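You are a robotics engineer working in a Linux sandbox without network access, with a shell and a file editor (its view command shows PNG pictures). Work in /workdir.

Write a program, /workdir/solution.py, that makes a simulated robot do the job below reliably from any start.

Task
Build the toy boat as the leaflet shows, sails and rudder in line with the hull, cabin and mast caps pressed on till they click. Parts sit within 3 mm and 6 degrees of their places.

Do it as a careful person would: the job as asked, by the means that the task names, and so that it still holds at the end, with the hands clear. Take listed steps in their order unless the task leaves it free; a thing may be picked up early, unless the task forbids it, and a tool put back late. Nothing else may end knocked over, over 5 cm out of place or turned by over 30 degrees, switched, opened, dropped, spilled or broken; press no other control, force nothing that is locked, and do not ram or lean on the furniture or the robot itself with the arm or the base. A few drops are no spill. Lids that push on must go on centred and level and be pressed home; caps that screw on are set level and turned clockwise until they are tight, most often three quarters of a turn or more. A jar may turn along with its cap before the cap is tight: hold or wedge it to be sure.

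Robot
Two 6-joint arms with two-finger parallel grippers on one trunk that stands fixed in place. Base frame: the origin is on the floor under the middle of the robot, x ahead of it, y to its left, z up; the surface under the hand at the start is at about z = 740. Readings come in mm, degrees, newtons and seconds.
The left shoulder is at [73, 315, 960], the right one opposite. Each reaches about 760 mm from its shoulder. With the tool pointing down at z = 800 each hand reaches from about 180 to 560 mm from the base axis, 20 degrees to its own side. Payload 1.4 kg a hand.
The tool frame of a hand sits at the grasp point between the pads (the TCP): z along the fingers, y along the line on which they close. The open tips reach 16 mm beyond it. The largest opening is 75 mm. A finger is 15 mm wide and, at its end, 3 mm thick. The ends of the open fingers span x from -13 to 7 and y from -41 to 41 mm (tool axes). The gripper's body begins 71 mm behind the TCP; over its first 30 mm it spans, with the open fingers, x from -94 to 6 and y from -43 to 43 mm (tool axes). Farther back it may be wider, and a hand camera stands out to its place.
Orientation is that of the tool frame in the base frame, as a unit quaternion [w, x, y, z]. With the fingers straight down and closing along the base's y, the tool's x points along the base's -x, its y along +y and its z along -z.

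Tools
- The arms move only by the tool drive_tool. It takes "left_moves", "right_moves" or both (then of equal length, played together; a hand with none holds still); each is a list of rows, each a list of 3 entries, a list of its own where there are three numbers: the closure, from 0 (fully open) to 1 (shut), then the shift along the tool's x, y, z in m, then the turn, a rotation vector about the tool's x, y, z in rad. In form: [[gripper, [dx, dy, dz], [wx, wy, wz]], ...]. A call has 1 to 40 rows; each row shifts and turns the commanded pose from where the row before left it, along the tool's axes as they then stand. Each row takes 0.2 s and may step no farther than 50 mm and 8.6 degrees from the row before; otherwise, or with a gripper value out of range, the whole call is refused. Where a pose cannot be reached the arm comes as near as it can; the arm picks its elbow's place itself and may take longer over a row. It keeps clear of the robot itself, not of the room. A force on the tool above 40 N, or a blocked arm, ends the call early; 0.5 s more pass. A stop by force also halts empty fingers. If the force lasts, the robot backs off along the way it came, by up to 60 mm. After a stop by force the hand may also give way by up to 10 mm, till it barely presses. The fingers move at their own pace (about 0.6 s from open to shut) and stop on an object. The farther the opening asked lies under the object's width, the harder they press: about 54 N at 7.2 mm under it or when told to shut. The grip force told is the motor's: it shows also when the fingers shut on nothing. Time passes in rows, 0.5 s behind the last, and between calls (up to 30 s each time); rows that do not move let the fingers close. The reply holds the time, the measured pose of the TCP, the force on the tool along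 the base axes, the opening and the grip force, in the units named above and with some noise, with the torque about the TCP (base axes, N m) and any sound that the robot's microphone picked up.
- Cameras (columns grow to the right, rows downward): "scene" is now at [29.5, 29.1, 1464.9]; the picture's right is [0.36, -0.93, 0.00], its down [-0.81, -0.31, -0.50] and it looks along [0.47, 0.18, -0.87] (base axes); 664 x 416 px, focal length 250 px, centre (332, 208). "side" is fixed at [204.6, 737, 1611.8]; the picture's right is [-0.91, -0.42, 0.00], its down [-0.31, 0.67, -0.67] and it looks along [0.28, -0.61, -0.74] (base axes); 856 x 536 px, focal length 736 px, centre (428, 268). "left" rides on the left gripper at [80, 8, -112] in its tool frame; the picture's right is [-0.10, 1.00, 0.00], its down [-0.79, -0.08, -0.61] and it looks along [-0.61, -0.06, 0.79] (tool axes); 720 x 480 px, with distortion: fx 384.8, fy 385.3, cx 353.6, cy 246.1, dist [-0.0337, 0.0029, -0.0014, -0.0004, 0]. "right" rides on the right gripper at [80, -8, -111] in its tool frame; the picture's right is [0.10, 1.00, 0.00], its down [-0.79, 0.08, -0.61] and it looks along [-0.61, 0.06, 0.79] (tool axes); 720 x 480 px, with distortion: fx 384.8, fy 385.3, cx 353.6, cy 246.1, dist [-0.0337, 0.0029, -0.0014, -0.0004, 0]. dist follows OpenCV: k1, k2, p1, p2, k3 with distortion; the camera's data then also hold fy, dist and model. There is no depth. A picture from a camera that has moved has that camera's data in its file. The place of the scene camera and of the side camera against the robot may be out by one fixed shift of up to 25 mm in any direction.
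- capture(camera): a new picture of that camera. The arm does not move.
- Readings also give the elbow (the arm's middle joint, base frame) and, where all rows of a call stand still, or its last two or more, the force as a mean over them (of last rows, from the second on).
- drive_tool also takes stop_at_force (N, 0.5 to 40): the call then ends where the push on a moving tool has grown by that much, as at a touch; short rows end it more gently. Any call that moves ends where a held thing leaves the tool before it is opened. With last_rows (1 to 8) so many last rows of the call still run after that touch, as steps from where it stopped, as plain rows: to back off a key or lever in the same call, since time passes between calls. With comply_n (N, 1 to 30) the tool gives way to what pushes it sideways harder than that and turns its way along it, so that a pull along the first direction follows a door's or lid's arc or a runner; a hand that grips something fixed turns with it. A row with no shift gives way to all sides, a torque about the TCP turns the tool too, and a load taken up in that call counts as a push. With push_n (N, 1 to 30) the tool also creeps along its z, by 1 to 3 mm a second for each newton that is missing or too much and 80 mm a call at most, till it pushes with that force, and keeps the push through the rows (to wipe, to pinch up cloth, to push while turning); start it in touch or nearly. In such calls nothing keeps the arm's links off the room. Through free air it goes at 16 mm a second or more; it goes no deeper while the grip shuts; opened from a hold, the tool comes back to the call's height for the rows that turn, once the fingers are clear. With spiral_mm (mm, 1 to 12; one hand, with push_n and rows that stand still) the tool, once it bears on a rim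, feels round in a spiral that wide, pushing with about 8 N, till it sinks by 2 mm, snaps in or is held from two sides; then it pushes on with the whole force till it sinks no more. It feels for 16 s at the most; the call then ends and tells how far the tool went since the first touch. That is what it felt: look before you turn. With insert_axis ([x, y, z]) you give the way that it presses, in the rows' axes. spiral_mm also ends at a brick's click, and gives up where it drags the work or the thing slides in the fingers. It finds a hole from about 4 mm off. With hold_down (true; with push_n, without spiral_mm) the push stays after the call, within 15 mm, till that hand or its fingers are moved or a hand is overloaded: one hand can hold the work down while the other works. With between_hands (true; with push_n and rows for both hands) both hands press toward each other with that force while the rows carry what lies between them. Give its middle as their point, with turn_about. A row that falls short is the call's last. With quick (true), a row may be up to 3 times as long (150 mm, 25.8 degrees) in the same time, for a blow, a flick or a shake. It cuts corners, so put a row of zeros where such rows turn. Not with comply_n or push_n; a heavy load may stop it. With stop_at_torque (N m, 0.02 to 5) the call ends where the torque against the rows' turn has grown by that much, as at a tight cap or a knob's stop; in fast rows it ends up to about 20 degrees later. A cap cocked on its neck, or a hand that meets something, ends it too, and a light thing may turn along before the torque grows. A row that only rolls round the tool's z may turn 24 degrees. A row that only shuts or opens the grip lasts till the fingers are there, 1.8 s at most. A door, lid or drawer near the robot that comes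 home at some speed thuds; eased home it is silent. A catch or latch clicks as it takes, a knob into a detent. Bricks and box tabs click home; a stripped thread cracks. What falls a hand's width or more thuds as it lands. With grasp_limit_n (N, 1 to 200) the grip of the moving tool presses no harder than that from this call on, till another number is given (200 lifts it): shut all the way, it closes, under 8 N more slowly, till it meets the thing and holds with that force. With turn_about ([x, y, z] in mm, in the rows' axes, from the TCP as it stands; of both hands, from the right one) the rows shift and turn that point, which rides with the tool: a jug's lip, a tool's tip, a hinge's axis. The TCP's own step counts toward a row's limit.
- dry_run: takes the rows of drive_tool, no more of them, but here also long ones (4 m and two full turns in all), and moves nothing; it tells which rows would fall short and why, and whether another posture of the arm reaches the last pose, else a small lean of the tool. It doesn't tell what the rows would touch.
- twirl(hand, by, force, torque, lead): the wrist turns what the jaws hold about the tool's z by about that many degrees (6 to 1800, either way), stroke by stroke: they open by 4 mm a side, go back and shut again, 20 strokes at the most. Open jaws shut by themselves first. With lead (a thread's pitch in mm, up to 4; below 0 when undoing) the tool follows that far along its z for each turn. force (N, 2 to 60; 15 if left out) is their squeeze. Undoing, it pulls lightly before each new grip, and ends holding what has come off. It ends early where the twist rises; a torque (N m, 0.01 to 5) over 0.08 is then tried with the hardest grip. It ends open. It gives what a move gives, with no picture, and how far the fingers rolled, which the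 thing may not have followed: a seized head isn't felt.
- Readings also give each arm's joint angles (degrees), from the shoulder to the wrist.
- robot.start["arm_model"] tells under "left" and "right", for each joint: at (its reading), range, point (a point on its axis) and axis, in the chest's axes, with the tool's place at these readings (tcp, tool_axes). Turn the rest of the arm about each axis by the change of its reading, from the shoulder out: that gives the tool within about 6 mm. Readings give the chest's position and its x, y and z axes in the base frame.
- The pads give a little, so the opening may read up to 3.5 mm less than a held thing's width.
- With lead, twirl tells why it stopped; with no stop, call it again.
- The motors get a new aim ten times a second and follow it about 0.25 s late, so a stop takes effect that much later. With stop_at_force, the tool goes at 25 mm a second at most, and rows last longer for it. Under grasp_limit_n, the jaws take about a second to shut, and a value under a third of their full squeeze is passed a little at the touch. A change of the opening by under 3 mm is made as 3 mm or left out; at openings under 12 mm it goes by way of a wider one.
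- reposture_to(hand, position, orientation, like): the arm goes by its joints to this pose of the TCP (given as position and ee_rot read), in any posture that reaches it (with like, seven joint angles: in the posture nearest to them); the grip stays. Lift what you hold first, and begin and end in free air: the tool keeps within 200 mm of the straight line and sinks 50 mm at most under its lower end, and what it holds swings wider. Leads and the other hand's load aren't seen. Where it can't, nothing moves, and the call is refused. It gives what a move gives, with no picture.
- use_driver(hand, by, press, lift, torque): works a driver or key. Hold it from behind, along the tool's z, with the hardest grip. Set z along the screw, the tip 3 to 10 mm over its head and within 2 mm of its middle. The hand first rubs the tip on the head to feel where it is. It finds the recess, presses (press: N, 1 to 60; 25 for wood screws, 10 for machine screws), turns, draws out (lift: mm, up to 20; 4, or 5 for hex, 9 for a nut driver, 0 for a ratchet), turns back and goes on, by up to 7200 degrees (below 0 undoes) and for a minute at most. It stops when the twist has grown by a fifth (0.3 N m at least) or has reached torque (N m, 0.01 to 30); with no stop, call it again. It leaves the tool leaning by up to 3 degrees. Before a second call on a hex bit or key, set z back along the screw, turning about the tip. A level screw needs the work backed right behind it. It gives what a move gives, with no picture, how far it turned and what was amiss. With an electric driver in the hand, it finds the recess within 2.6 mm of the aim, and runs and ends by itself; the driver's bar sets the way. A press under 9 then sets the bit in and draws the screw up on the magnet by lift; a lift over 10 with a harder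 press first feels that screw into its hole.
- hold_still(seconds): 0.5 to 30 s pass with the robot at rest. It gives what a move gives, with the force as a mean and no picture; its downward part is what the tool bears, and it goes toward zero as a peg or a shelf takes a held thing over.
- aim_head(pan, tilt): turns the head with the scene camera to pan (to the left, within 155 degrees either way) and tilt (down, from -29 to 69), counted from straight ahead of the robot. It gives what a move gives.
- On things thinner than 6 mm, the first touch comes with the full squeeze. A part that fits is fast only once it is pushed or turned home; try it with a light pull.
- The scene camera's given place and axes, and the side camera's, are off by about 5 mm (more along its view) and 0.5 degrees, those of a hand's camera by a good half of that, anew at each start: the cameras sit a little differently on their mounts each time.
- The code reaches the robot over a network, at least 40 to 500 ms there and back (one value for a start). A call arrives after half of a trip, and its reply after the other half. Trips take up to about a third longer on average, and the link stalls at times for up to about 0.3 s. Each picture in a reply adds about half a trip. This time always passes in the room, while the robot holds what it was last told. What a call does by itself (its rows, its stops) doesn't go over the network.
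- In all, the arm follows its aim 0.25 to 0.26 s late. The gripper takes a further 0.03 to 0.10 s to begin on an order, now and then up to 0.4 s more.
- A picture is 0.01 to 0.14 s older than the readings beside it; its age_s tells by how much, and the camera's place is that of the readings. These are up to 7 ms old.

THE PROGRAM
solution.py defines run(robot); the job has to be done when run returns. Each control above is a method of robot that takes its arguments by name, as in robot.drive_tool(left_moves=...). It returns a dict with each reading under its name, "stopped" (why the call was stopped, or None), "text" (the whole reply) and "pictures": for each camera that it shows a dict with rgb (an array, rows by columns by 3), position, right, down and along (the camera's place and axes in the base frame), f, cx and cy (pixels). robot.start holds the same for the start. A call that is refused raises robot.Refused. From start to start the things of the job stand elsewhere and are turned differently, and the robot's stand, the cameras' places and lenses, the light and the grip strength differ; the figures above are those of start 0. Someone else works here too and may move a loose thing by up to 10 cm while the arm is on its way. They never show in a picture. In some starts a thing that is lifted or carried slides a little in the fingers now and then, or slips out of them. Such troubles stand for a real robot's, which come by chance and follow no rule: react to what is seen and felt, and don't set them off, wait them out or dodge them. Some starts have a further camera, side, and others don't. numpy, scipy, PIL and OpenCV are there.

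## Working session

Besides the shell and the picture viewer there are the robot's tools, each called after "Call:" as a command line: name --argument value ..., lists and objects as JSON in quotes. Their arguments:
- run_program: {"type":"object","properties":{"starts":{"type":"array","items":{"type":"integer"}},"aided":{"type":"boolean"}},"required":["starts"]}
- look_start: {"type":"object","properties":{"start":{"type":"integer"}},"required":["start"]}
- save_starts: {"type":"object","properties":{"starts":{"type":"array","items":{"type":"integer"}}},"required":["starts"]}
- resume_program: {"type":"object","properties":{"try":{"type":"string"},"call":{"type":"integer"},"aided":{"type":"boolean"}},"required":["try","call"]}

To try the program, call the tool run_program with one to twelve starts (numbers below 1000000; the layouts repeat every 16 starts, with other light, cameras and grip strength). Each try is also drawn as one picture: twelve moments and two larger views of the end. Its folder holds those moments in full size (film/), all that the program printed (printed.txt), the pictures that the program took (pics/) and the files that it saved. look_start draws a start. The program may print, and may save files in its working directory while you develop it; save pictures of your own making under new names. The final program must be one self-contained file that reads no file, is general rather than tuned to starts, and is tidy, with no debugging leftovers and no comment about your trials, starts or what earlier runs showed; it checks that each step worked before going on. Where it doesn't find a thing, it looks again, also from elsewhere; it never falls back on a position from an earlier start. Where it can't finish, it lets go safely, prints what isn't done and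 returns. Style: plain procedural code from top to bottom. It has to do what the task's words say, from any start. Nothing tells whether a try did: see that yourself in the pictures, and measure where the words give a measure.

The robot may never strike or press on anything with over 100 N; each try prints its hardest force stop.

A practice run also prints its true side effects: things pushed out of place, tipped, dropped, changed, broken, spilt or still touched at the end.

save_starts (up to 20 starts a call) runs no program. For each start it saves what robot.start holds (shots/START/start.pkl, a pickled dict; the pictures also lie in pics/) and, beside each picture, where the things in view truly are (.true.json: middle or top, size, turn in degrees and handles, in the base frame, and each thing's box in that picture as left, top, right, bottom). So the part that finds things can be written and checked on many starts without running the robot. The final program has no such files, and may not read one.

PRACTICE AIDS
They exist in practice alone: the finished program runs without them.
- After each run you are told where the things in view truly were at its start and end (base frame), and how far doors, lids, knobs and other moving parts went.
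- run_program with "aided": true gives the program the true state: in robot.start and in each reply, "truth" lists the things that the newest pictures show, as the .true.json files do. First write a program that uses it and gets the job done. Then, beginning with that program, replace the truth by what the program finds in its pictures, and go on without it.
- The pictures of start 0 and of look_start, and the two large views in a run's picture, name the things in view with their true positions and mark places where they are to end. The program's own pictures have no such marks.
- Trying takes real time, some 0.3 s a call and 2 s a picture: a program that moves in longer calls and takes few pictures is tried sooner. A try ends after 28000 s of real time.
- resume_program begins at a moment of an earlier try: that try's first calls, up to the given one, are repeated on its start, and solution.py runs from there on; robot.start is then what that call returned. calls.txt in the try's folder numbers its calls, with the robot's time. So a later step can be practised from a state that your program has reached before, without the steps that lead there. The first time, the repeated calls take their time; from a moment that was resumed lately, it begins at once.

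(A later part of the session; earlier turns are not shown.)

```bash
cd /workdir && cat src/a_geom.py src/b_shapes.py
```

```text
import re

import cv2
import numpy as np
from scipy.spatial.transform import Rotation


class Bag:
    """A plain record."""

    def __init__(self, **fields):
        self.__dict__.update(fields)


class Trouble(Exception):
    """A step could not be done."""


# ---------------------------------------------------------------- poses (4 x 4, in mm)

UP = np.array([0.0, 0.0, 1.0])


def unit(v):
    v = np.asarray(v, float)
    return v / np.maximum(np.linalg.norm(v, axis=-1, keepdims=True), 1e-9)


def pose(p=(0, 0, 0), R=np.eye(3)):
    T = np.tile(np.eye(4), np.broadcast_shapes(np.shape(p)[:-1], np.shape(R)[:-2]) + (1, 1))
    T[..., :3, 3], T[..., :3, :3] = p, R
    return T


def rot(vector):
    """Rotation matrix of a rotation vector in degrees."""
    return Rotation.from_rotvec(np.radians(vector).reshape(-1, 3)).as_matrix().reshape(np.shape(vector) + (3,))


def rotvec(R):
    return np.degrees(Rotation.from_matrix(R[..., :3, :3]).as_rotvec())


def placed(x, y, z, yaw=0.0):
    return pose((x, y, z), rot((0, 0, yaw)))


def spun(angles):
    return pose(R=rot(np.multiply.outer(angles, UP)))


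def inv(T):
    return np.linalg.inv(T)


def apply(T, points):
    """Points carried by a pose, or a set of points carried by each of many poses."""
    return np.asarray(points, float) @ T[..., :3, :3].swapaxes(-1, -2) + (T[:3, 3] if T.ndim == 2 else T[..., None, :3, 3])


def twist(d):
    d = np.asarray(d, float)
    return pose(d[..., :3], rot(d[..., 3:]))


def untwist(T):
    return np.concatenate([T[..., :3, 3], rotvec(T)], -1)


def yaw_of(T):
    return np.degrees(np.arctan2(T[1, 0] - T[0, 1], T[0, 0] + T[1, 1]))


def tilt_of(T):
    return np.degrees(np.arccos(np.clip(T[2, 2], -1, 1)))


def wrap(angle, period=360.0):
    return (angle + period / 2) % period - period / 2


def grid(*axes):
    return np.stack(np.meshgrid(*axes, indexing="ij"), -1).reshape(-1, len(axes)).astype(float)


def span(limit, step):
    return np.arange(-int(limit / step), int(limit / step) + 1) * step


# ---------------------------------------------------------------- shapes, made of convex solids


def loft(paint, rings, weight=1.0):
    """A convex solid through rings of corners. weight tells how far its outline is trusted."""
    rings = np.asarray(rings, float)
    m, k = rings.shape[:2]
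    index = np.arange(m * k).reshape(m, k)
    after = np.roll(index, -1, 1)
    v = rings.reshape(-1, 3)
    quads = np.stack([index[:-1], after[:-1], after[1:], index[1:]], -1).reshape(-1, 4)
    ends = [np.cross(r - r.mean(0), np.roll(r, -1, 0) - r.mean(0)).sum(0) for r in rings[[0, -1]]]
    normal = unit(np.vstack([np.cross(v[quads[:, 2]] - v[quads[:, 0]], v[quads[:, 3]] - v[quads[:, 1]])] + ends))
    centre = np.vstack([v[quads].mean(1), rings[0].mean(0), rings[-1].mean(0)])
    normal *= np.sign(((centre - v.mean(0)) * normal).sum(1))[:, None]
    n = len(quads)
    side = np.arange(n).reshape(m - 1, k)
    around = np.stack([index, after, np.vstack([np.full(k, n), side]), np.vstack([side, np.full(k, n + 1)])], -1)
    along = np.stack([index[:-1], index[1:], side, np.roll(side, 1, 1)], -1)
    return Bag(paint=paint, weight=weight, v=v, normal=normal, offset=(normal * centre).sum(1),
               reach=(v @ normal.T).max(0), edges=np.vstack([around.reshape(-1, 4), along.reshape(-1, 4)]),
               centre=v.mean(0), radius=np.linalg.norm(v - v.mean(0), axis=1).max())


def turned(paint, profile, x=0.0, y=0.0, weight=1.0, sides=24):
    """An upright round solid; profile lists (radius, height)."""
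    a = np.arange(sides) * 2 * np.pi / sides
    grow = 2 / (1 + np.cos(np.pi / sides))
    return loft(paint, [np.c_[x + grow * r * np.cos(a), y + grow * r * np.sin(a), np.full(sides, z)]
                        for r, z in profile], weight)


def hole(radius, z, x=0.0, y=0.0, paint="dark", weight=1.0):
    return turned(paint, [(radius, z - 0.01), (radius, z + 0.02)], x, y, weight)


def plate(paint, outline, half, weight=1.0):
    """A solid with this (x, z) outline that spans y from -half to half."""
    return loft(paint, [[(x, y, z) for x, z in outline] for y in (-half, half)], weight)


def box(paint, x0, x1, half, z0, z1, weight=1.0):
    return plate(paint, [(x0, z0), (x1, z0), (x1, z1), (x0, z1)], half, weight)


def rod(paint, a, b, radius, weight=1.0):
    """A round bar between two (x, z) points."""
    a, b = np.array([a[0], 0.0, a[1]]), np.array([b[0], 0.0, b[1]])
    t = np.arange(12)[:, None] * np.pi / 6
    ring = radius * (np.cos(t) * [0, 1, 0] + np.sin(t) * np.cross(unit(b - a), [0, 1, 0]))
    return loft(paint, [a + ring, b + ring], weight)
TONES = {  # mean brightness, red-green, green-blue; spread of brightness, of saturation, of hue
    "table": (0.0, 0.005, 0.005, 0.4, 0.025, 0.015),
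    "dark": (-1.35, 0.08, 0.06, 0.55, 0.1, 0.06),
    "finger": (-1.0, 0.015, 0.015, 0.55, 0.03, 0.02),
    "wood": (0.0, 0.092, 0.122, 0.42, 0.04, 0.02),
    "brass": (-0.45, 0.13, 0.23, 0.5, 0.085, 0.055),
    "blue": (-1.0, -0.062, -0.135, 0.45, 0.07, 0.035),
    "keel": (-1.2, 0.26, 0.012, 0.45, 0.08, 0.03),
    "mast": (-0.55, 0.19, 0.148, 0.35, 0.04, 0.024),
    "rudder": (-0.75, 0.2, 0.12, 0.48, 0.055, 0.024),
    "white": (0.15, 0.023, 0.038, 0.35, 0.025, 0.014),
    "red": (-0.7, 0.46, 0.035, 0.35, 0.08, 0.03),
    "green": (-0.38, -0.15, 0.12, 0.38, 0.07, 0.03),
    "orange": (-0.15, 0.28, 0.14, 0.48, 0.085, 0.035),
    "yellow": (-0.1, 0.094, 0.28, 0.42, 0.06, 0.03),
}
PAINT = {name: i for i, name in enumerate(TONES)}
TONE_MEAN = np.array([t[:3] for t in TONES.values()])
TONE_WHITEN = np.array([rot((np.degrees(np.arctan2(t[2], t[1])), 0, 0)) / t[3:] for t in TONES.values()])

TABLE, DECK, SOCKET_TOP = 740.0, 40.0, 66.0
RUDDER_X, BOLLARD_X, AFT_X, WELL_X, FORE_X = -137.0, -82.0, -35.0, 20.0, 75.0


def hull_shape():
    half = np.array([(-150, 32), (-120, 39), (-70, 44.5), (-10, 46), (40, 43.5), (80, 36), (115, 23), (150, 2.2)])
    xy = np.vstack([half, half[::-1] * [1, -1]])

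    def ring(z, stern=-150, bow=150, beam=1.0):
        return np.c_[stern + (xy[:, 0] + 150) / 300 * (bow - stern), xy[:, 1] * beam, np.full(len(xy), z)]

    waterline = ring(12, -147, 134, 0.88)
    shape = [loft("wood", [ring(DECK - 4), ring(DECK)]), loft("blue", [waterline, ring(DECK - 4)], 0.2),
             loft("keel", [ring(0, -146, 124, 0.74), waterline], 0.2), hole(3.3, DECK, RUDDER_X),
             turned("brass", [(4.95, DECK), (4.95, 57.5), (4.1, 58.3)], BOLLARD_X)]
    for x in (AFT_X, FORE_X):
        shape += [turned("brass", [(9.95, DECK), (9.95, SOCKET_TOP - 0.8), (9.1, SOCKET_TOP)], x),
                  hole(5.25, SOCKET_TOP, x)]
    shape += [box("wood", WELL_X + x - 2, WELL_X + x + 2, 17, DECK, DECK + 5.5, 0) for x in (-20, 20)]
    return shape + [hole(12.5, DECK, WELL_X, paint="blue", weight=0.3)]


HULL = hull_shape()
BLOCK_TOP = 38.0
BLOCK = [box("wood", -78.2, 78.2, 72.6, 0, BLOCK_TOP)]
BALLAST = [turned("brass", [(11, 0), (11.8, 0.8), (11.8, 32), (11, 32.8)])]
CAP = [turned("yellow", [(9, 0), (9, 14.9), (6.6, 18.7), (4, 20)]), turned("dark", [(3.2, -0.02), (3.2, 0)])]
RING = [turned("orange", [(13.4 + 7.4 * np.cos(a), 7.4 + 7.4 * np.sin(a)) for a in np.radians(range(-90, 91, 30))])]
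MAST = [turned("mast", [(4.85, 0), (4.85, 140.4)]), turned("brass", [(2.9, 140.4), (2.9, 149), (2, 150)])]
RUDDER = [box("rudder", -39, 11, 5.8, 0, 15.4), rod("rudder", (11, 10.3), (29, 10.3), 3.1),
          plate("rudder", [(-20, 0), (-38, 0), (-46, -34), (-22, -34)], 2.2),
          turned("brass", [(2, -20), (2.9, -19), (2.9, 0)])]
CABIN = [box("white", -25, 25, 20.7, 0, 17.3),
         loft("green", [[(x * (25.7 - e), y * (21.5 - e), z) for x, y in ((-1, -1), (1, -1), (1, 1), (-1, 1))]
                        for e, z in ((0, 17.3), (0, 20.6), (1.2, 21.8))])]
CABIN += [plate("dark", [(x + 3.7 * np.cos(a), 9.2 + 3.7 * np.sin(a)) for a in np.radians(range(0, 360, 30))], 21.1, 0.5)
          for x in (-13, 0, 13)]


def sail_shape(paint):
    return [turned("wood", [(8.1, 0), (8.1, 107.2), (7.3, 108)]), hole(5.45, 108), rod("wood", (-7, 4), (-90, 4), 2.3),
            rod("wood", (-7, 89.7), (-53, 106.9), 2.1), plate(paint, [(-7, 4), (-89, 4), (-51.4, 106.3), (-7, 89.7)], 0.5)]


def finger_shape(sign, carries_bar):
    """One finger in the tool's axes, with its pad in the plane y = 0."""
    cuts = [(16.5, 5.7, -4.8, 0.1, 2.8), (3.9, 5.8, -16.9, 0.1, 5.1), (-8, 5.9, -27, 0.7, 7.2), (-45.7, 6.2, -61.4, 3.1, 21.9),
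            (-66, 6.2, -80, 3.1, 21.9)]
    rings = [[(near, sign * inner, z), (near, sign * outer, z), (far, sign * max(inner + 1, 1.4 + 0.3 * outer), z),
              (far, sign * inner, z)] for z, near, far, inner, outer in cuts]
    shape = [loft("finger", rings[i:i + 2], float(i < 3)) for i in range(4)]
    if carries_bar:
        shape.append(loft("finger", [[(7, -sign * 36, z), (7, sign * 22, z), (-20, sign * 22, z), (-20, -sign * 36, z)]
                                     for z in (-58, -72)], 0))
    return shape


PALM = [box("finger", -94, 7, 43, -101, -69, 0), turned("finger", [(34, -200), (34, -101)], -44, weight=0, sides=8)]
CAMERA = [plate("finger", [(90.3, -103.6), (69.7, -119.4), (84.3, -138.4), (104.9, -122.6)], 22, 0),
          box("finger", -10, 75, 13, -133, -118, 0)]
WRIST = [box("finger", -42, 42, 46, -105, 42, 0)]
FOREARM = [plate("white", [(-45, -45), (40, -45), (245, 20), (245, 102), (20, 102), (-45, 45)], 48, 0)]
UPPER_ARM = [box("white", -48, 48, 55, -110, 264, 0)]
ROOM = [box("table", 738, 1500, 1500, TABLE, 2000, 0), box("table", -500, 175, 1500, 0, 930, 0),
        box("table", -100, 95, 95, 0, 1600, 0)]
```

```bash
cd /workdir && cat src/c_fit.py
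```

```text
# ---------------------------------------------------------------- frames, and how well they are known

BELIEF = Bag(frames=[], cover=np.zeros((0, 0)))


def frame(T, parent=None, shape=None, name=""):
    """A pose relative to a parent, which may carry a shape. Pictures correct it once it is loosened."""
    return Bag(T=T.copy(), parent=parent, shape=shape, name=name, slots=None, pivot=np.eye(4))


def stir(f, mm, degrees):
    """A frame may have moved by about so much, along and about the axes of its pivot."""
    BELIEF.cover[f.slots, f.slots] += np.r_[np.broadcast_to(mm, 3), np.broadcast_to(degrees, 3)] ** 2.0


def fade(f, share):
    BELIEF.cover[f.slots] *= share
    BELIEF.cover[:, f.slots] *= share


def loosen(f, mm, degrees, pivot=np.eye(4)):
    """Forget what was known of a frame, but that it is within about so much of where it is now, in the pivot's axes."""
    if f.slots is None:
        f.slots = len(BELIEF.cover) + np.arange(6)
        BELIEF.frames.append(f)
        BELIEF.cover = np.pad(BELIEF.cover, (0, 6))
    f.pivot = pivot
    fade(f, 0)
    stir(f, mm, degrees)
    return f


def remember():
    return [(f.T, f.pivot) for f in BELIEF.frames], BELIEF.cover.copy()


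def recall(memory):
    for f, entry in zip(BELIEF.frames, memory[0]):
        f.T, f.pivot = entry
    n = len(memory[1])
    BELIEF.cover[:n], BELIEF.cover[:, :n] = 0, 0
    BELIEF.cover[:n, :n] = memory[1]


def world(f):
    return f.T if f.parent is None else world(f.parent) @ f.T


def lineage(f):
    return [] if f is None else [f] + lineage(f.parent)


def root_of(f):
    return lineage(f)[-1]


def correct(poses, error):
    for f, (T, pivot), move in zip(BELIEF.frames, poses, twist(error.reshape(-1, 6))):
        f.T = T @ pivot @ move @ inv(pivot)


def influence(f, other):
    """How the errors of all frames shift and turn a frame against another one, in the frame's own axes."""
    G, back = np.zeros((6, len(BELIEF.cover))), inv(world(f))
    for sign, chain in ((1, lineage(f)), (-1, lineage(other))):
        for link in chain:
            if link.slots is not None:
                T = back @ world(link) @ link.pivot
                G[:3, link.slots[:3]] += sign * T[:3, :3]
                G[3:, link.slots[3:]] += sign * T[:3, :3]
                G[:3, link.slots[3:]] += sign * np.radians(np.cross(T[:3, 3], T[:3, :3].T)).T
    return G


def spread(f, other=None):
    """The covariance of a frame's place (mm) and turn (degrees) against another one, in its own axes."""
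    G = influence(f, other)
    return G @ BELIEF.cover @ G.T


def doubt(f, other=None):
    return np.sqrt(np.maximum(np.diag(spread(f, other)), 0))


# ---------------------------------------------------------------- fitting shapes to pictures

MODEL_ERROR = np.array([0.12, 0.12, 0.15, 0.12, 0.12, 0.12])
EDGE_BIAS = 0.7  # pixels by which blur and shade may widen or narrow a whole outline


def to_pixels(view, xy):
    """From points on the camera's plane z = 1 to pixels, with the lens's distortion."""
    k1, k2, p1, p2, k3 = view.dist
    x, y = xy[..., 0], xy[..., 1]
    r2 = np.minimum(x * x + y * y, 2.5)
    k = 1 + r2 * (k1 + r2 * (k2 + r2 * k3))
    return np.stack([view.cx + view.fx * (x * k + 2 * p1 * x * y + p2 * (r2 + 2 * x * x)),
                     view.cy + view.fy * (y * k + p1 * (r2 + 2 * y * y) + 2 * p2 * x * y)], -1)


def to_plane(view, pixels):
    K = np.array([[view.fx, 0, view.cx], [0, view.fy, view.cy], [0, 0, 1]])
    return cv2.undistortPoints(np.asarray(pixels, float).reshape(-1, 1, 2), K, view.dist).reshape(-1, 2)


def project(view, points):
    p = apply(inv(world(view.eye)), points)
    return to_pixels(view, p[..., :2] / np.maximum(p[..., 2:], 1.0))


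def inside(view, pixels, margin=2):
    h, w = view.rgb.shape[:2]
    return ((pixels >= margin) & (pixels <= np.array([w, h]) - 1 - margin)).all(-1)


def sample(image, pixels):
    flat = pixels.reshape(-1, 2).astype(np.float32)
    flat = np.vstack([flat, np.zeros((-len(flat) % 1000, 2), np.float32)]).reshape(-1, 1000, 2)
    out = cv2.remap(image, flat, None, cv2.INTER_LINEAR, borderMode=cv2.BORDER_REPLICATE)
    return out.reshape(-1, *image.shape[2:])[:pixels.size // 2].reshape(pixels.shape[:-1] + image.shape[2:])


def cast(view, bodies, xy):
    """For each ray of the camera, the depth, paint and owner (index in bodies) of the first solid hit."""
    rays = np.c_[xy, np.ones(len(xy))]
    depth, paint, owner = np.full(len(xy), np.inf), np.zeros(len(xy), int), np.full(len(xy), -1)
    eye = world(view.eye)
    for i, body in enumerate(bodies):
        T = inv(world(body)) @ eye
        origin, d = T[:3, 3], rays @ T[:3, :3].T
        ways = unit(d)
        for s in body.shape:
            c = s.centre - origin
            near = np.flatnonzero(ways @ c > np.sqrt(c @ c - s.radius ** 2) if c @ c > s.radius ** 2 else depth)
            if len(near) == 0:
                continue
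            slope = d[near] @ s.normal.T
            t = (s.reach - s.normal @ origin) / np.where(np.abs(slope) < 1e-9, 1e-9, slope)
            enter = np.where(slope < 0, t, -np.inf).max(1)
            hit = (enter < np.where(slope >= 0, t, np.inf).min(1)) & (enter > 0) & (enter < depth[near])
            depth[near[hit]], paint[near[hit]], owner[near[hit]] = enter[hit], PAINT[s.paint], i
    return depth, paint, owner


def outline(view, body, bodies, spacing=4.0):
    """Points on the visible outline of a body's solids, with the paints expected on either side."""
    T = inv(world(view.eye)) @ world(body)
    origin = inv(T)[:3, 3]
    found = []
    for number, s in enumerate(body.shape):
        if not s.weight:
            continue
        front = s.normal @ origin > s.offset
        e = s.edges[front[s.edges[:, 2]] != front[s.edges[:, 3]]]
        v = apply(T, s.v)
        e = e[(v[e[:, 0], 2] > 15) & (v[e[:, 1], 2] > 15)]
        if len(e) == 0:
            continue
        xy = v[:, :2] / np.maximum(v[:, 2:], 15)
        way = xy[e[:, 1]] - xy[e[:, 0]]
        length = np.minimum(np.linalg.norm(way, axis=1) * view.fx, 1500)
        total = np.cumsum(length)
        at = np.arange(spacing / 2, total[-1], spacing)
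        k = np.searchsorted(total, at)
        t = 1 - (total[k] - at) / length[k]
        normal = unit(way[k] @ [[0, 1], [-1, 0]])
        normal *= np.sign(((xy[e[k, 0]] - xy.mean(0)) * normal).sum(1))[:, None]
        found.append(np.c_[s.v[e[k, 0]] * (1 - t[:, None]) + s.v[e[k, 1]] * t[:, None], normal,
                           np.tile([PAINT[s.paint], s.weight, number], (len(k), 1)), e[k, :2], t])
    rows = np.vstack(found) if found else np.zeros((0, 11))
    p = apply(T, rows[:, :3])
    xy = p[:, :2] / p[:, 2:]
    keep = inside(view, to_pixels(view, xy), 4)
    rows, p, xy = rows[keep], p[keep], xy[keep]
    step = rows[:, 3:5] / view.fx
    depth, paint, owner = (a.reshape(4, -1) for a in
                           cast(view, bodies, np.vstack([xy + k * step for k in (-0.15, 0.7, -2.0, 2.5)])))
    me = [b is body for b in bodies].index(True)
    keep = ((paint[0] == rows[:, 5]) & (owner[0] == me) & (depth[0] > p[:, 2] - 6) & (depth[1] > p[:, 2] - 3)
            & (paint[2] == paint[0]) & (paint[3] == paint[1]) & (paint[0] != paint[1]))
    rows = rows[keep]
    return Bag(view=view, body=body, point=rows[:, :3], normal=rows[:, 3:5], xy=xy[keep], weight=rows[:, 6],
               inner=paint[0, keep], outer=paint[1, keep], source=rows[:, 7:])


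def tones(rgb):
    """Brightness (log) and two hue coordinates of colours that are scaled so that the table is 1."""
    total = rgb.sum(-1) + 0.24
    return np.stack([np.log(total / 3), (rgb[..., 0] - rgb[..., 1]) / total, (rgb[..., 1] - rgb[..., 2]) / total], -1)


def unlike(tone, paint):
    """Squared distance of tones from those of a paint, in its own spreads."""
    return ((((tone - TONE_MEAN[paint])[..., None, :] @ TONE_WHITEN[paint])[..., 0, :]) ** 2).sum(-1)


def edge_scores(o, reach):
    """How well each place along the normals of an outline looks like the edge that is expected."""
    s = np.arange(-reach - 4, reach + 4.01, 0.5)
    line = o.xy[:, None] + s[:, None] * o.normal[:, None] / o.view.fx
    across = (o.normal @ [[0, 1], [-1, 0]])[:, None] / o.view.fx
    rgb = sum(sample(o.view.rgb, to_pixels(o.view, line + k * across)) for k in (-1, 0, 1)) / 3
    inner, outer = (rgb[:, 3:-13] + rgb[:, 4:-12]) / 2, (rgb[:, 12:-4] + rgb[:, 13:-3]) / 2
    slope = np.linalg.norm(rgb[:, 9:-7] + rgb[:, 10:-6] - rgb[:, 7:-9] - rgb[:, 6:-10], axis=-1) / 2
    a, b = tones(inner), tones(outer)
    A, B = o.inner[:, None], o.outer[:, None]
    aa, bb = unlike(a, A), unlike(b, B)
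    order = unlike(b, A) - aa + unlike(a, B) - bb
    fits = 1 / (1 + (aa / 10) ** 2) / np.where(B == 0, 1 + np.minimum(bb / 20, 1.5), 1 + (bb / 10) ** 2)
    level = (inner + outer).mean(-1) / 2 + 0.3
    return s[8:-8], slope, fits * np.clip(0.4 + order / 10, 0, 1) * np.tanh(slope / level / 0.15)


def find_edges(o, reach):
    """Pick the edge for each point of an outline: its offset in pixels and how sure it is."""
    s, slope, score = edge_scores(o, reach)
    peak = (slope[:, 1:-1] >= slope[:, :-2]) & (slope[:, 1:-1] > slope[:, 2:])
    rank = peak * score[:, 1:-1] * np.sqrt(slope[:, 1:-1]) * np.exp(-0.7 * (s[1:-1] / reach) ** 2)
    k, i = rank.argmax(1) + 1, np.arange(len(rank))
    a, b, c = slope[i, k - 1], slope[i, k], slope[i, k + 1]
    o.shift = s[k] + 0.25 * np.clip((c - a) / np.maximum(2 * b - a - c, 1e-6), -1, 1)
    o.sure = score[i, k] * (rank.max(1) > 0)
    o.goal = (o.xy * o.normal).sum(1) + o.shift / o.view.fx


def residuals(o):
    """Pixel distances of an outline's points from their edges, and how a move of the body changes them."""
    T = inv(world(o.view.eye)) @ world(o.body)
    p = apply(T, o.point)
    along = (p[:, :2] * o.normal).sum(1) / p[:, 2]
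    g = (np.c_[o.normal, -along] * o.view.fx / p[:, 2:]) @ T[:3, :3]
    return (along - o.goal) * o.view.fx, np.c_[g, np.radians(np.cross(o.point, g))]


def fit(jobs, reaches=(10, 6, 3, 2)):
    """Correct the frames till the outlines of the bodies lie on the edges in the pictures.

    Each job is (view, bodies to fit, all bodies that may show). Returns the outlines.
    """
    before, P = remember()
    error, seen = np.zeros(len(P)), []
    for reach in reaches:
        lines = [outline(view, body, shown, 3.0 if reach < 5 else 5.0) for view, fitted, shown in jobs for body in fitted]
        seen = [o for o in lines if len(o.point)]
        if not seen:
            return seen
        for o in seen:
            find_edges(o, reach)
        G = np.vstack([influence(o.body, o.view.eye) for o in seen])
        for scale in np.array([0.6, 0.35, 0.2, 0.15]) * reach + 0.3:
            H, b = np.zeros((len(G), len(G))), np.zeros(len(G))
            for i, o in enumerate(seen):
                o.miss, J = residuals(o)
                w = o.weight * o.sure / (1 + (o.miss / scale) ** 2) ** 2 / (scale + 0.4) ** 2
                weighted, k = w[:, None] * (J - w @ J / (w.sum() + EDGE_BIAS ** -2)), slice(6 * i, 6 * i + 6)
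                damp = np.linalg.inv(np.eye(6) + weighted.T @ J * MODEL_ERROR ** 2)
                H[k, k], b[k] = damp @ weighted.T @ J, damp @ weighted.T @ o.miss
            gain = P @ G.T @ np.linalg.inv(np.eye(len(G)) + H @ G @ P @ G.T)
            error = gain @ (H @ G @ error - b)
            correct(before, error)
    P = P - gain @ H @ G @ P
    BELIEF.cover = (P + P.T) / 2
    return seen


def support(lines, bodies):
    """How many of the bodies' outline points lie on an edge, and their share of those in view."""
    good, total = 0.0, 0.0
    for o in (o for o in lines if o.body in bodies):
        sure = o.sure > 0.12
        bias = np.clip(np.median(np.r_[o.miss[sure], 0]), -EDGE_BIAS, EDGE_BIAS)
        good, total = good + o.weight @ (sure & (np.abs(o.miss - bias) < 1.2)), total + o.weight.sum()
    return good, good / max(total, 1)


def likeness(view, paint):
    """A picture of how much each pixel looks like a paint rather than like the table or the fingers."""
    if paint not in view.maps:
        if "tone" not in view.maps:
            view.maps["tone"] = tones(cv2.GaussianBlur(view.rgb, (0, 0), 0.8))
            view.maps["plain"] = np.minimum(*(unlike(view.maps["tone"], PAINT[p]) for p in ("table", "finger")))
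        d = unlike(view.maps["tone"], paint)
        view.maps[paint] = (np.clip(0.5 + (view.maps["plain"] - d) / 8, 0, 1) / (1 + (d / 14) ** 2)).astype(np.float32)
    return view.maps[paint]


def rate(view, bodies, shown, moves, gap=3.0):
    """How well the bodies' colours match the picture after each of these moves (in the camera's frame)."""
    score, count = np.zeros(len(moves)), 0
    for body in bodies:
        o = outline(view, body, shown, 4.0)
        p = apply(inv(world(view.eye)) @ world(body), o.point)
        step = np.c_[o.normal, np.zeros(len(p))] * p[:, 2:] * gap / view.fx
        thin = np.arange(len(p)) % (1 + len(p) // 150) == 0
        for paint in set(o.inner) - {PAINT["dark"]}:
            k = thin & (o.inner == paint)
            if not k.any():
                continue
            for sign in (-1, 1):
                q = (p[k] + sign * step[k]) @ moves[:, :3, :3].transpose(0, 2, 1) + moves[:, None, :3, 3]
                pixels = to_pixels(view, q[..., :2] / np.maximum(q[..., 2:], 1))
                score -= sign * (sample(likeness(view, paint), pixels) * inside(view, pixels)).sum(1)
            count += k.sum()
    return score / max(count, 1)


def turn_roughly(view, bodies, shown, degrees):
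    """Turn a camera that may be out by so many degrees till the bodies lie on their colours."""
    turns = grid([0], [0], [0], span(degrees, 0.8), span(degrees, 0.8), span(degrees, 3.0))
    best = -turns[rate(view, bodies, shown, twist(turns), 4.0).argmax()]
    G, (poses, P) = influence(view.eye, None), remember()
    correct(poses, P @ G.T @ np.linalg.solve(G @ P @ G.T + np.diag([9, 9, 9, 0.1, 0.1, 0.5]), best))
```

```bash
cd /workdir && cat src/d_arm.py src/e_plan.py
```

```text
# ---------------------------------------------------------------- the arms

LOW, HIGH = np.array([-145, -38, 30, -82, 12, -114.0]), np.array([160, 110, 168, 82, 168, 114.0])
LINKS = np.array([(0, 0, 0), (20, 0, 0), (0, 0, 264), (245, 0, 60), (0, 0, -74), (0, 0, 0)], float)
ZERO = np.array([0, 0, 90, 90, 90, 0.0])
DOWN = np.diag([-1.0, 1.0, -1.0])
FLANGE = pose(DOWN @ (44, 0, 166.3), DOWN)
STIFFNESS = np.array([8, 8, 6, 0.24, 0.24, 0.24])  # N m for each degree
WIDE = 75.0


def make_arm(robot, name, side):
    """An arm as a chain of frames, with one for each error that lies between its readings and the truth."""
    arm = Bag(name=name, side=side, closure=0.0, held=None, joints=[], slacks=[], balance=130.0,
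              axes=np.array([(0, 0, -side), (0, 1, 0), (0, 1, 0), (0, 1, 0), (side, 0, 0), (0, 0, side)], float),
              stand=pose(np.round(robot.start["chest position"], -1) + (60, side * 300, 0)))
    arm.base = link = loosen(frame(arm.stand), 8, 0.7)
    for axis, spread in zip(arm.axes, (1, 1.5, 1.5, 3, 3, 3)):
        arm.joints.append(frame(pose(), link))
        link = loosen(frame(pose(), arm.joints[-1]), 0, np.abs(axis) * spread)
        arm.slacks.append(link)
    arm.tool = loosen(frame(FLANGE, link), 0.8, 0.15)
    arm.fingers = [frame(pose(), arm.tool, finger_shape(sign, sign == side), "finger") for sign in (1, -1)]
    arm.hand = arm.fingers + [frame(pose(), arm.tool, PALM, "palm")]
    arm.limbs = [frame(pose(), parent, shape, "limb") for parent, shape in
                 ((arm.tool, CAMERA), (arm.slacks[3], WRIST), (arm.slacks[2], FOREARM), (arm.slacks[1], UPPER_ARM))]
    take_readings(arm, robot.start)
    camera = camera_pose(robot.start["pictures"][name])
    arm.mount = pose((80, side * 7.9, -111.5), (inv(arm.reading) @ camera)[:3, :3])
    arm.skew = pose((arm.reading @ arm.mount - camera)[:3, 3])
    arm.eye = loosen(frame(arm.mount, arm.tool), 2.5, 0.2)
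    return arm


def camera_pose(picture):
    axes = np.stack([picture["right"], picture["down"], picture["along"]], 1)
    return pose(picture["position"], Rotation.from_matrix(axes).as_matrix())


def take_readings(arm, reply):
    w, x, y, z = reply[arm.name + "_ee_rot"]
    set_reading(arm, pose(reply[arm.name + "_position"], Rotation.from_quat([x, y, z, w]).as_matrix()))
    arm.opening, arm.force = reply[arm.name + "_opening"], np.array(reply[arm.name + "_contact_force"])
    for finger, sign in zip(arm.fingers, (1, -1)):
        finger.T = pose((0, sign * arm.opening / 2, 0))


def set_reading(arm, T):
    arm.reading, arm.q = T, solve(arm, inv(arm.stand) @ T)
    for joint, step in zip(arm.joints, steps(arm, arm.q)):
        joint.T = step


def steps(arm, q):
    return pose(LINKS, rot((q - ZERO)[..., None] * arm.axes))


def chain(arm, q, true=True):
    """The poses of the six joints and of the tool at these joint readings: truly, or as they would be read."""
    T, poses, step = arm.base.T if true else arm.stand, [], steps(arm, q)
    for i, slack in enumerate(arm.slacks):
        T = T @ step[..., i, :, :] @ (slack.T if true else pose())
        poses.append(T)
    return np.stack(poses + [T @ (arm.tool.T if true else FLANGE)], -3)


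def solve(arm, T):
    """Joint angles for tool poses against the arm's stand; beyond its reach the elbow comes out straight."""
    mirror = np.diag([1.0, -arm.side, 1.0, 1.0])
    T = mirror @ T @ inv(FLANGE) @ mirror
    first = np.arctan2(T[..., 1, 3], T[..., 0, 3])
    R = rot(np.degrees(first)[..., None] * -UP) @ T[..., :3, :3]
    lean = np.arctan2(R[..., 0, 2], R[..., 2, 2])
    x, z = np.hypot(T[..., 0, 3], T[..., 1, 3]) + 74 * np.sin(lean) - 20, T[..., 2, 3] + 74 * np.cos(lean)
    upper, fore = 264, np.hypot(245, 60)
    bend = np.arccos(np.clip((x * x + z * z - upper ** 2 - fore ** 2) / (2 * upper * fore), -1, 1))
    second = np.arctan2(x, z) - np.arctan2(fore * np.sin(bend), upper + fore * np.cos(bend))
    third = bend + np.arctan2(60, 245)
    return np.degrees(np.stack([first, second, third, lean + np.pi - second - third,
                                np.arccos(np.clip(-R[..., 1, 2], -1, 1)), -np.arctan2(R[..., 1, 0], R[..., 1, 1])], -1))


def joints_for(arm, T):
    """The joint readings at which the tool truly has these poses."""
    slack = np.array([rotvec(f.T) @ axis for f, axis in zip(arm.slacks, arm.axes)])
    return solve(arm, inv(arm.base.T) @ T @ inv(arm.tool.T) @ FLANGE) - slack


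def leeway(q):
    """By how many degrees the tightest joint stays inside its range, or the wrist off the first joint's axis."""
    upper, fore, hand = np.moveaxis(np.radians(np.cumsum(q[..., 1:4], -1)), -1, 0)
    radius = 20 + 264 * np.sin(upper) + 245 * np.sin(fore) - 60 * np.cos(fore) + 74 * np.sin(hand)
    return np.minimum(np.minimum(q - LOW, HIGH - q).min(-1), (radius - 70) / 4)


def softness(arm, point):
    """By how many degrees each joint gives way for each newton with which the hand presses down on a point."""
    poses = chain(arm, arm.q)[:6]
    axes = (poses[:, :3, :3] @ arm.axes[..., None])[..., 0]
    return np.cross(point - poses[:, :3, 3], axes)[:, 2] / 1000 / STIFFNESS


def aimed(p, heading, pitch=0.0):
    """A tool pose: the fingers point down, leaning by pitch toward the heading, and close across it."""
    R = rot(np.multiply.outer(heading, UP)) @ rot(np.multiply.outer(pitch, (0, -1.0, 0))) @ DOWN
    return pose(p, R)


def rows_through(arm, poses):
    """Rows that take the tool from the first of these poses through the others."""
    moves = untwist(inv(poses[:-1]) @ poses[1:])
    return [[arm.closure, (d[:3] / 1000).tolist(), np.radians(d[3:]).tolist()] for d in moves]


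def still(arm, count):
    return [[arm.closure, [0, 0, 0], [0, 0, 0]]] * count


def apart(A, B):
    """How far two poses differ, in mm, with a degree counted as 2 mm."""
    return np.linalg.norm(untwist(inv(A) @ B) * (1, 1, 1, 2, 2, 2), axis=-1)


def shake(arm, moved):
    """The play in the joints settles anew with every move."""
    share = np.exp(-moved / 80) * (0.85 if moved > 0.7 else 0.99)
    arm.tool.T = FLANGE @ twist(share * untwist(inv(FLANGE) @ arm.tool.T))
    fade(arm.tool, share)
    stir(arm.tool, 0.8 * np.sqrt(1 - share ** 2), 0.15 * np.sqrt(1 - share ** 2))


def listen(cell, reply):
    """Note that the snap-on part that is nearest to a hand has clicked home or popped off."""
    for sound in re.findall(r"\b(snap|click|pop)\b", reply["text"]):
        tools = np.array([world(arm.tool)[:3, 3] for arm in cell.arms])
        part = min([cell.cabin] + cell.caps, key=lambda p: np.linalg.norm(tools - world(p)[:3, 3], axis=1).min())
        part.fast = sound != "pop"


def drive(cell, moves, **options):
    """Play rows on one or both arms and take in the readings."""
    count = max(len(rows) for rows in moves.values())
    for first in range(0, count, 40):
        reply = cell.robot.drive_tool(**{arm.name + "_moves": (rows + still(arm, count - len(rows)))[first:first + 40]
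                                         for arm, rows in moves.items()}, **options)
        for arm in cell.arms:
            before = arm.reading
            take_readings(arm, reply)
            shake(arm, apart(before, arm.reading))
        listen(cell, reply)
        if reply["stopped"]:
            break
    return reply
# ---------------------------------------------------------------- moving clear of things

PARKED = np.array([-62, 0, 98, 72, 90, 0.0])
ROOMY, ARM_MARGIN = 14.0, 28.0


def skin(shape, spacing):
    """Points on the surface of a shape, about so far apart."""
    points = []
    for s in shape:
        p = grid(*(np.linspace(a, b, 2 + int((b - a) / spacing)) for a, b in zip(s.v.min(0), s.v.max(0))))
        p = p[np.abs((p @ s.normal.T - s.reach).max(1)) < 0.6 * spacing]
        for _ in range(3):
            d = p @ s.normal.T - s.reach
            p = p - s.normal[d.argmax(1)] * d.max(1)[:, None]
        points += [s.v[::1 + len(s.v) // 12], p]
    points = np.vstack(points)
    return points[np.unique(np.round(points / (0.7 * spacing)), axis=0, return_index=True)[1]]


FINGER_SKIN = np.vstack([skin(finger_shape(1, False)[:2], 5), skin(finger_shape(1, False)[2:], 13)])
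LIMB_SKINS = [(6, skin(PALM, 20), 6), (6, skin(CAMERA, 14), 5), (3, skin(WRIST, 40), 14), (2, skin(FOREARM, 50), 18)]


def gaps(points, padding, bodies):
    """For each set of points, how far it stays from each of the bodies and, last, from the table."""
    flat, pad = np.ascontiguousarray(points.reshape(-1, 3).T), np.broadcast_to(padding, points.shape[1])
    table = np.full((len(points), len(bodies) + 1), 99.0)
    table[:, -1] = (points[..., 2] - pad).min(1) - TABLE
    for column, body in zip(table.T, bodies):
        T, margin = world(body), ARM_MARGIN * (body.name in ("finger", "palm", "limb"))
        corners, near = apply(T, np.vstack([s.v for s in body.shape])).T, 55 + margin
        close = np.flatnonzero(((flat > corners.min(1)[:, None] - near) & (flat < corners.max(1)[:, None] + near)).all(0))
        p, gap = T[:3, :3].T @ (flat[:, close] - T[:3, 3:]), np.full(len(close), 99.0 + margin)
        for s in body.shape if len(close) else ():
            rough = np.maximum(s.v.min(0)[:, None] - p, p - s.v.max(0)[:, None]).max(0)
            k = np.flatnonzero(rough < np.minimum(gap, near))
            gap[k] = np.minimum(gap[k], np.maximum(rough[k], (s.normal @ p[:, k] - s.reach[:, None]).max(0)))
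        np.minimum.at(column, close // len(pad), gap - margin - pad[close % len(pad)])
    return table


def arm_gaps(arm, q, opening, bodies, load=None):
    """How far an arm, with the points of a load in its hand, stays from the bodies at each of these postures."""
    poses = chain(arm, q)
    finger = FINGER_SKIN + (0, opening / 2, 0)
    pieces = LIMB_SKINS + [(6, np.vstack([finger, finger * (1, -1, 1)]), 0)] + [(6, load, 0)] * (load is not None)
    return gaps(np.concatenate([apply(poses[:, link], points) for link, points, _ in pieces], 1),
                np.concatenate([np.full(len(points), pad) for _, points, pad in pieces]), bodies)


def load_of(arm):
    return apply(arm.held.T, skin(arm.held.shape, 10)) if arm.held else None


def other(cell, arm):
    return cell.arms[arm is cell.arms[0]]


def obstacles(cell, arm=None):
    """The room and the things in it; for an arm, also the other arm, but not what it holds."""
    bodies = [cell.room] + [t for t in cell.things if t.known and not (arm and arm.tool in lineage(t))]
    return bodies + (other(cell, arm).hand + other(cell, arm).limbs if arm else [])


def ghost(arm, tool):
    """The bodies of an arm as they would stand with the tool at this pose."""
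    poses = chain(arm, joints_for(arm, tool))
    shapes = (6, PALM + CAMERA + arm.fingers[0].shape + arm.fingers[1].shape), (3, WRIST), (2, FOREARM), (1, UPPER_ARM)
    return [frame(poses[link], None, shape, "limb") for link, shape in shapes]


def raised(T, mm):
    return pose(np.multiply.outer(mm, UP)) @ T


def stations(arm, way, pace=1.0):
    """Postures along a way through the given ones, one for each row, starting and ending gently."""
    q = np.vstack([np.linspace(a, b, 8, endpoint=False) for a, b in zip(way[:-1], way[1:])] + [way[-1]])
    tools = chain(arm, q)[:, -1]
    moves = untwist(inv(tools[:-1]) @ tools[1:])
    lengths = np.max([np.linalg.norm(moves[:, :3], axis=1) / 32, np.linalg.norm(moves[:, 3:], axis=1) / 6,
                      np.abs(np.diff(q, axis=0)).max(1) / 7], 0) + 1e-4
    marks, count = np.r_[0, np.cumsum(lengths)], 3 + int(lengths.sum() / pace)
    speed = np.minimum(np.minimum(np.arange(count), np.arange(count)[::-1]) + 1, 3)
    at = np.r_[0, np.cumsum(speed)] / speed.sum() * marks[-1]
    return np.stack([np.interp(at, marks, column) for column in q.T], 1)


def meets_body(cell, arm, q):
    """Whether the robot would stop an arm short of these postures, to keep it off its own body."""
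    rows = rows_through(arm, chain(arm, q[np.linspace(0, len(q) - 1, 41).astype(int)], False)[:, -1])
    return "would meet" in cell.robot.dry_run(**{arm.name + "_moves": rows})["text"]


def find_way(cell, arm, goal):
    """The shortest of a number of ways from the arm's posture to another that keeps clear of all things."""
    load, opening = load_of(arm), max(arm.opening, WIDE * (1 - arm.closure))
    bodies, ends = obstacles(cell, arm), np.array([arm.q, goal])
    end_gaps, tools = arm_gaps(arm, ends, opening, bodies, load), chain(arm, ends)[:, -1]
    heights = tools[:, 2, 3]
    ways = [ends]
    for level in heights.max() + np.array([0, 35, 80, 130, 190]):
        for back in (0, 12):
            vias = np.clip(joints_for(arm, raised(tools, level - heights)) + np.array([0, -back, back, 0, 0, 0]), LOW, HIGH)
            ways += [np.vstack([arm.q, vias[k], goal]) for k in ([0], [1], [0, 1])]
    chance = np.random.default_rng(0)
    for _ in range(60):
        vias = np.clip(ends + chance.normal((0, -15, 0, 5, 0, 0), (15, 12, 18, 20, 15, 20), (2, 6)), LOW, HIGH)
        ways.append(np.vstack([arm.q, vias, goal]))
    ways.sort(key=lambda way: len(stations(arm, way)))
    for ease, way in ((mm * np.eye(len(bodies) + 1)[0], way) for mm in (0, 5) for way in ways):
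        q = stations(arm, way, 0.4)
        travelled = np.linalg.norm(chain(arm, q)[:, None, -1, :3, 3] - tools[:, :3, 3], axis=-1)
        needed = np.minimum((end_gaps - 1.5 + 0.15 * travelled[..., None]).min(1), ROOMY) - ease
        if leeway(q).min() > min(leeway(ends).min(), 0) - 2 and (arm_gaps(arm, q, opening, bodies, load) >= needed).all():
            if not meets_body(cell, arm, q):
                return way
    return None


def follow(cell, arm, q, **options):
    """Drive an arm through postures."""
    reply = drive(cell, {arm: rows_through(arm, chain(arm, q, False)[:, -1])}, **options)
    if arm.held and arm.opening < arm.way.width - 4.5:
        thing, arm.held = arm.held, None
        lose(thing)
        raise Trouble(f"the {thing.name} slipped from the fingers")
    return reply


def travel(cell, arm, goal):
    """Take an arm to a posture, round whatever is in the way."""
    for _ in range(3):
        if np.abs(goal - arm.q).max() < 2.5:
            return
        way = find_way(cell, arm, goal)
        if way is None:
            break
        reply = follow(cell, arm, stations(arm, way))
        note("travel", arm, goal, way, reply)
    if np.abs(goal - arm.q).max() > 8:
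        raise Trouble(f"the {arm.name} arm has no free way")


def slide(cell, arm, goal, pace=20.0, **options):
    """Move the tool straight toward a pose. Returns the robot's reply."""
    now = world(arm.tool)
    move = untwist(inv(now) @ goal)
    count = 1 + int(max(np.linalg.norm(move[:3]) / pace, np.linalg.norm(move[3:]) / 4))
    return follow(cell, arm, joints_for(arm, now @ twist(np.linspace(0, move, count + 1))), **options)


def reach(cell, arm, goal, within=2.5, tries=3):
    """Move the tool straight to a pose and make up for what it falls short."""
    for _ in range(tries):
        if apart(world(arm.tool), goal) > within:
            slide(cell, arm, goal)


def back_off(cell):
    """Draw the hands straight up till they and what they hold are clear of all things."""
    for arm in cell.arms:
        tools = raised(world(arm.tool), np.arange(0, 160, 10))
        q = joints_for(arm, tools)
        gap = arm_gaps(arm, q, arm.opening, obstacles(cell, arm), load_of(arm)).min(1)
        enough = np.r_[(gap[:-1] > ROOMY) | (leeway(q[1:]) < -3), True].argmax()
        if enough:
            slide(cell, arm, tools[enough], pace=8)


def set_opening(cell, arm, opening, **options):
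    arm.closure = float(np.clip(1 - opening / WIDE, 0, 1))
    return drive(cell, {arm: still(arm, 1)}, **options)


def vantages(cell, arm, spot, distances=(260, 320, 390), lowest=0.0, heading=None, across=None, pitch=35, avoid=()):
    """Postures, the best first, from which an arm's camera sees a spot: on a heading, or across another."""
    options = grid(range(-180, 180, 15), range(-10, 66, 15), distances, (0, -0.4, 0.4))
    T = aimed(np.zeros(3), options[:, 0], options[:, 1])
    rays = (T[:, :3, :3] @ unit(options[:, 3:] * (0, 1, 0) + (-0.4, 0, 0.917))[..., None])[..., 0]
    T[:, :3, 3] = spot - apply(T, arm.mount[None, :3, 3])[:, 0] - options[:, 2:3] * rays
    q, sight = joints_for(arm, T), np.degrees(np.arctan2(rays[:, 1], rays[:, 0]))
    cost = ((options[:, 1] - pitch) / 35) ** 2 + options[:, 2] / 200 + 2 / np.maximum(leeway(q), 1) + 3 * np.abs(options[:, 3])
    if heading is not None:
        cost += (wrap(sight - heading) / 40) ** 2
    if across is not None:
        cost += 4 * np.cos(np.radians(sight - across)) ** 2
    order = [i for i in np.argsort(cost) if leeway(q[i]) > 0 and T[i, 2, 3] > lowest][:400]
    bodies = obstacles(cell, arm)
    for margin, i in ((margin, i) for margin in (26, 12) for i in order):
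        if arm_gaps(arm, q[i:i + 1], WIDE, bodies + list(avoid)).min() > margin:
            eye = frame(T[i] @ arm.mount)
            p = apply(inv(eye.T), spot + grid([-7, 7], [-7, 7], [-4, 12]))
            if (cast(Bag(eye=eye), bodies, p[:, :2] / p[:, 2:])[0] > p[:, 2] - 35).mean() > 0.8:
                yield q[i]


def go_look(cell, arm, spot, **wishes):
    """Take an arm to where its camera sees a spot. Returns whether there is such a place."""
    arm.closure *= bool(arm.held)
    for q, _ in zip(vantages(cell, arm, spot, **wishes), range(4)):
        if find_way(cell, arm, q) is not None:
            travel(cell, arm, q)
            return True
    return False
```

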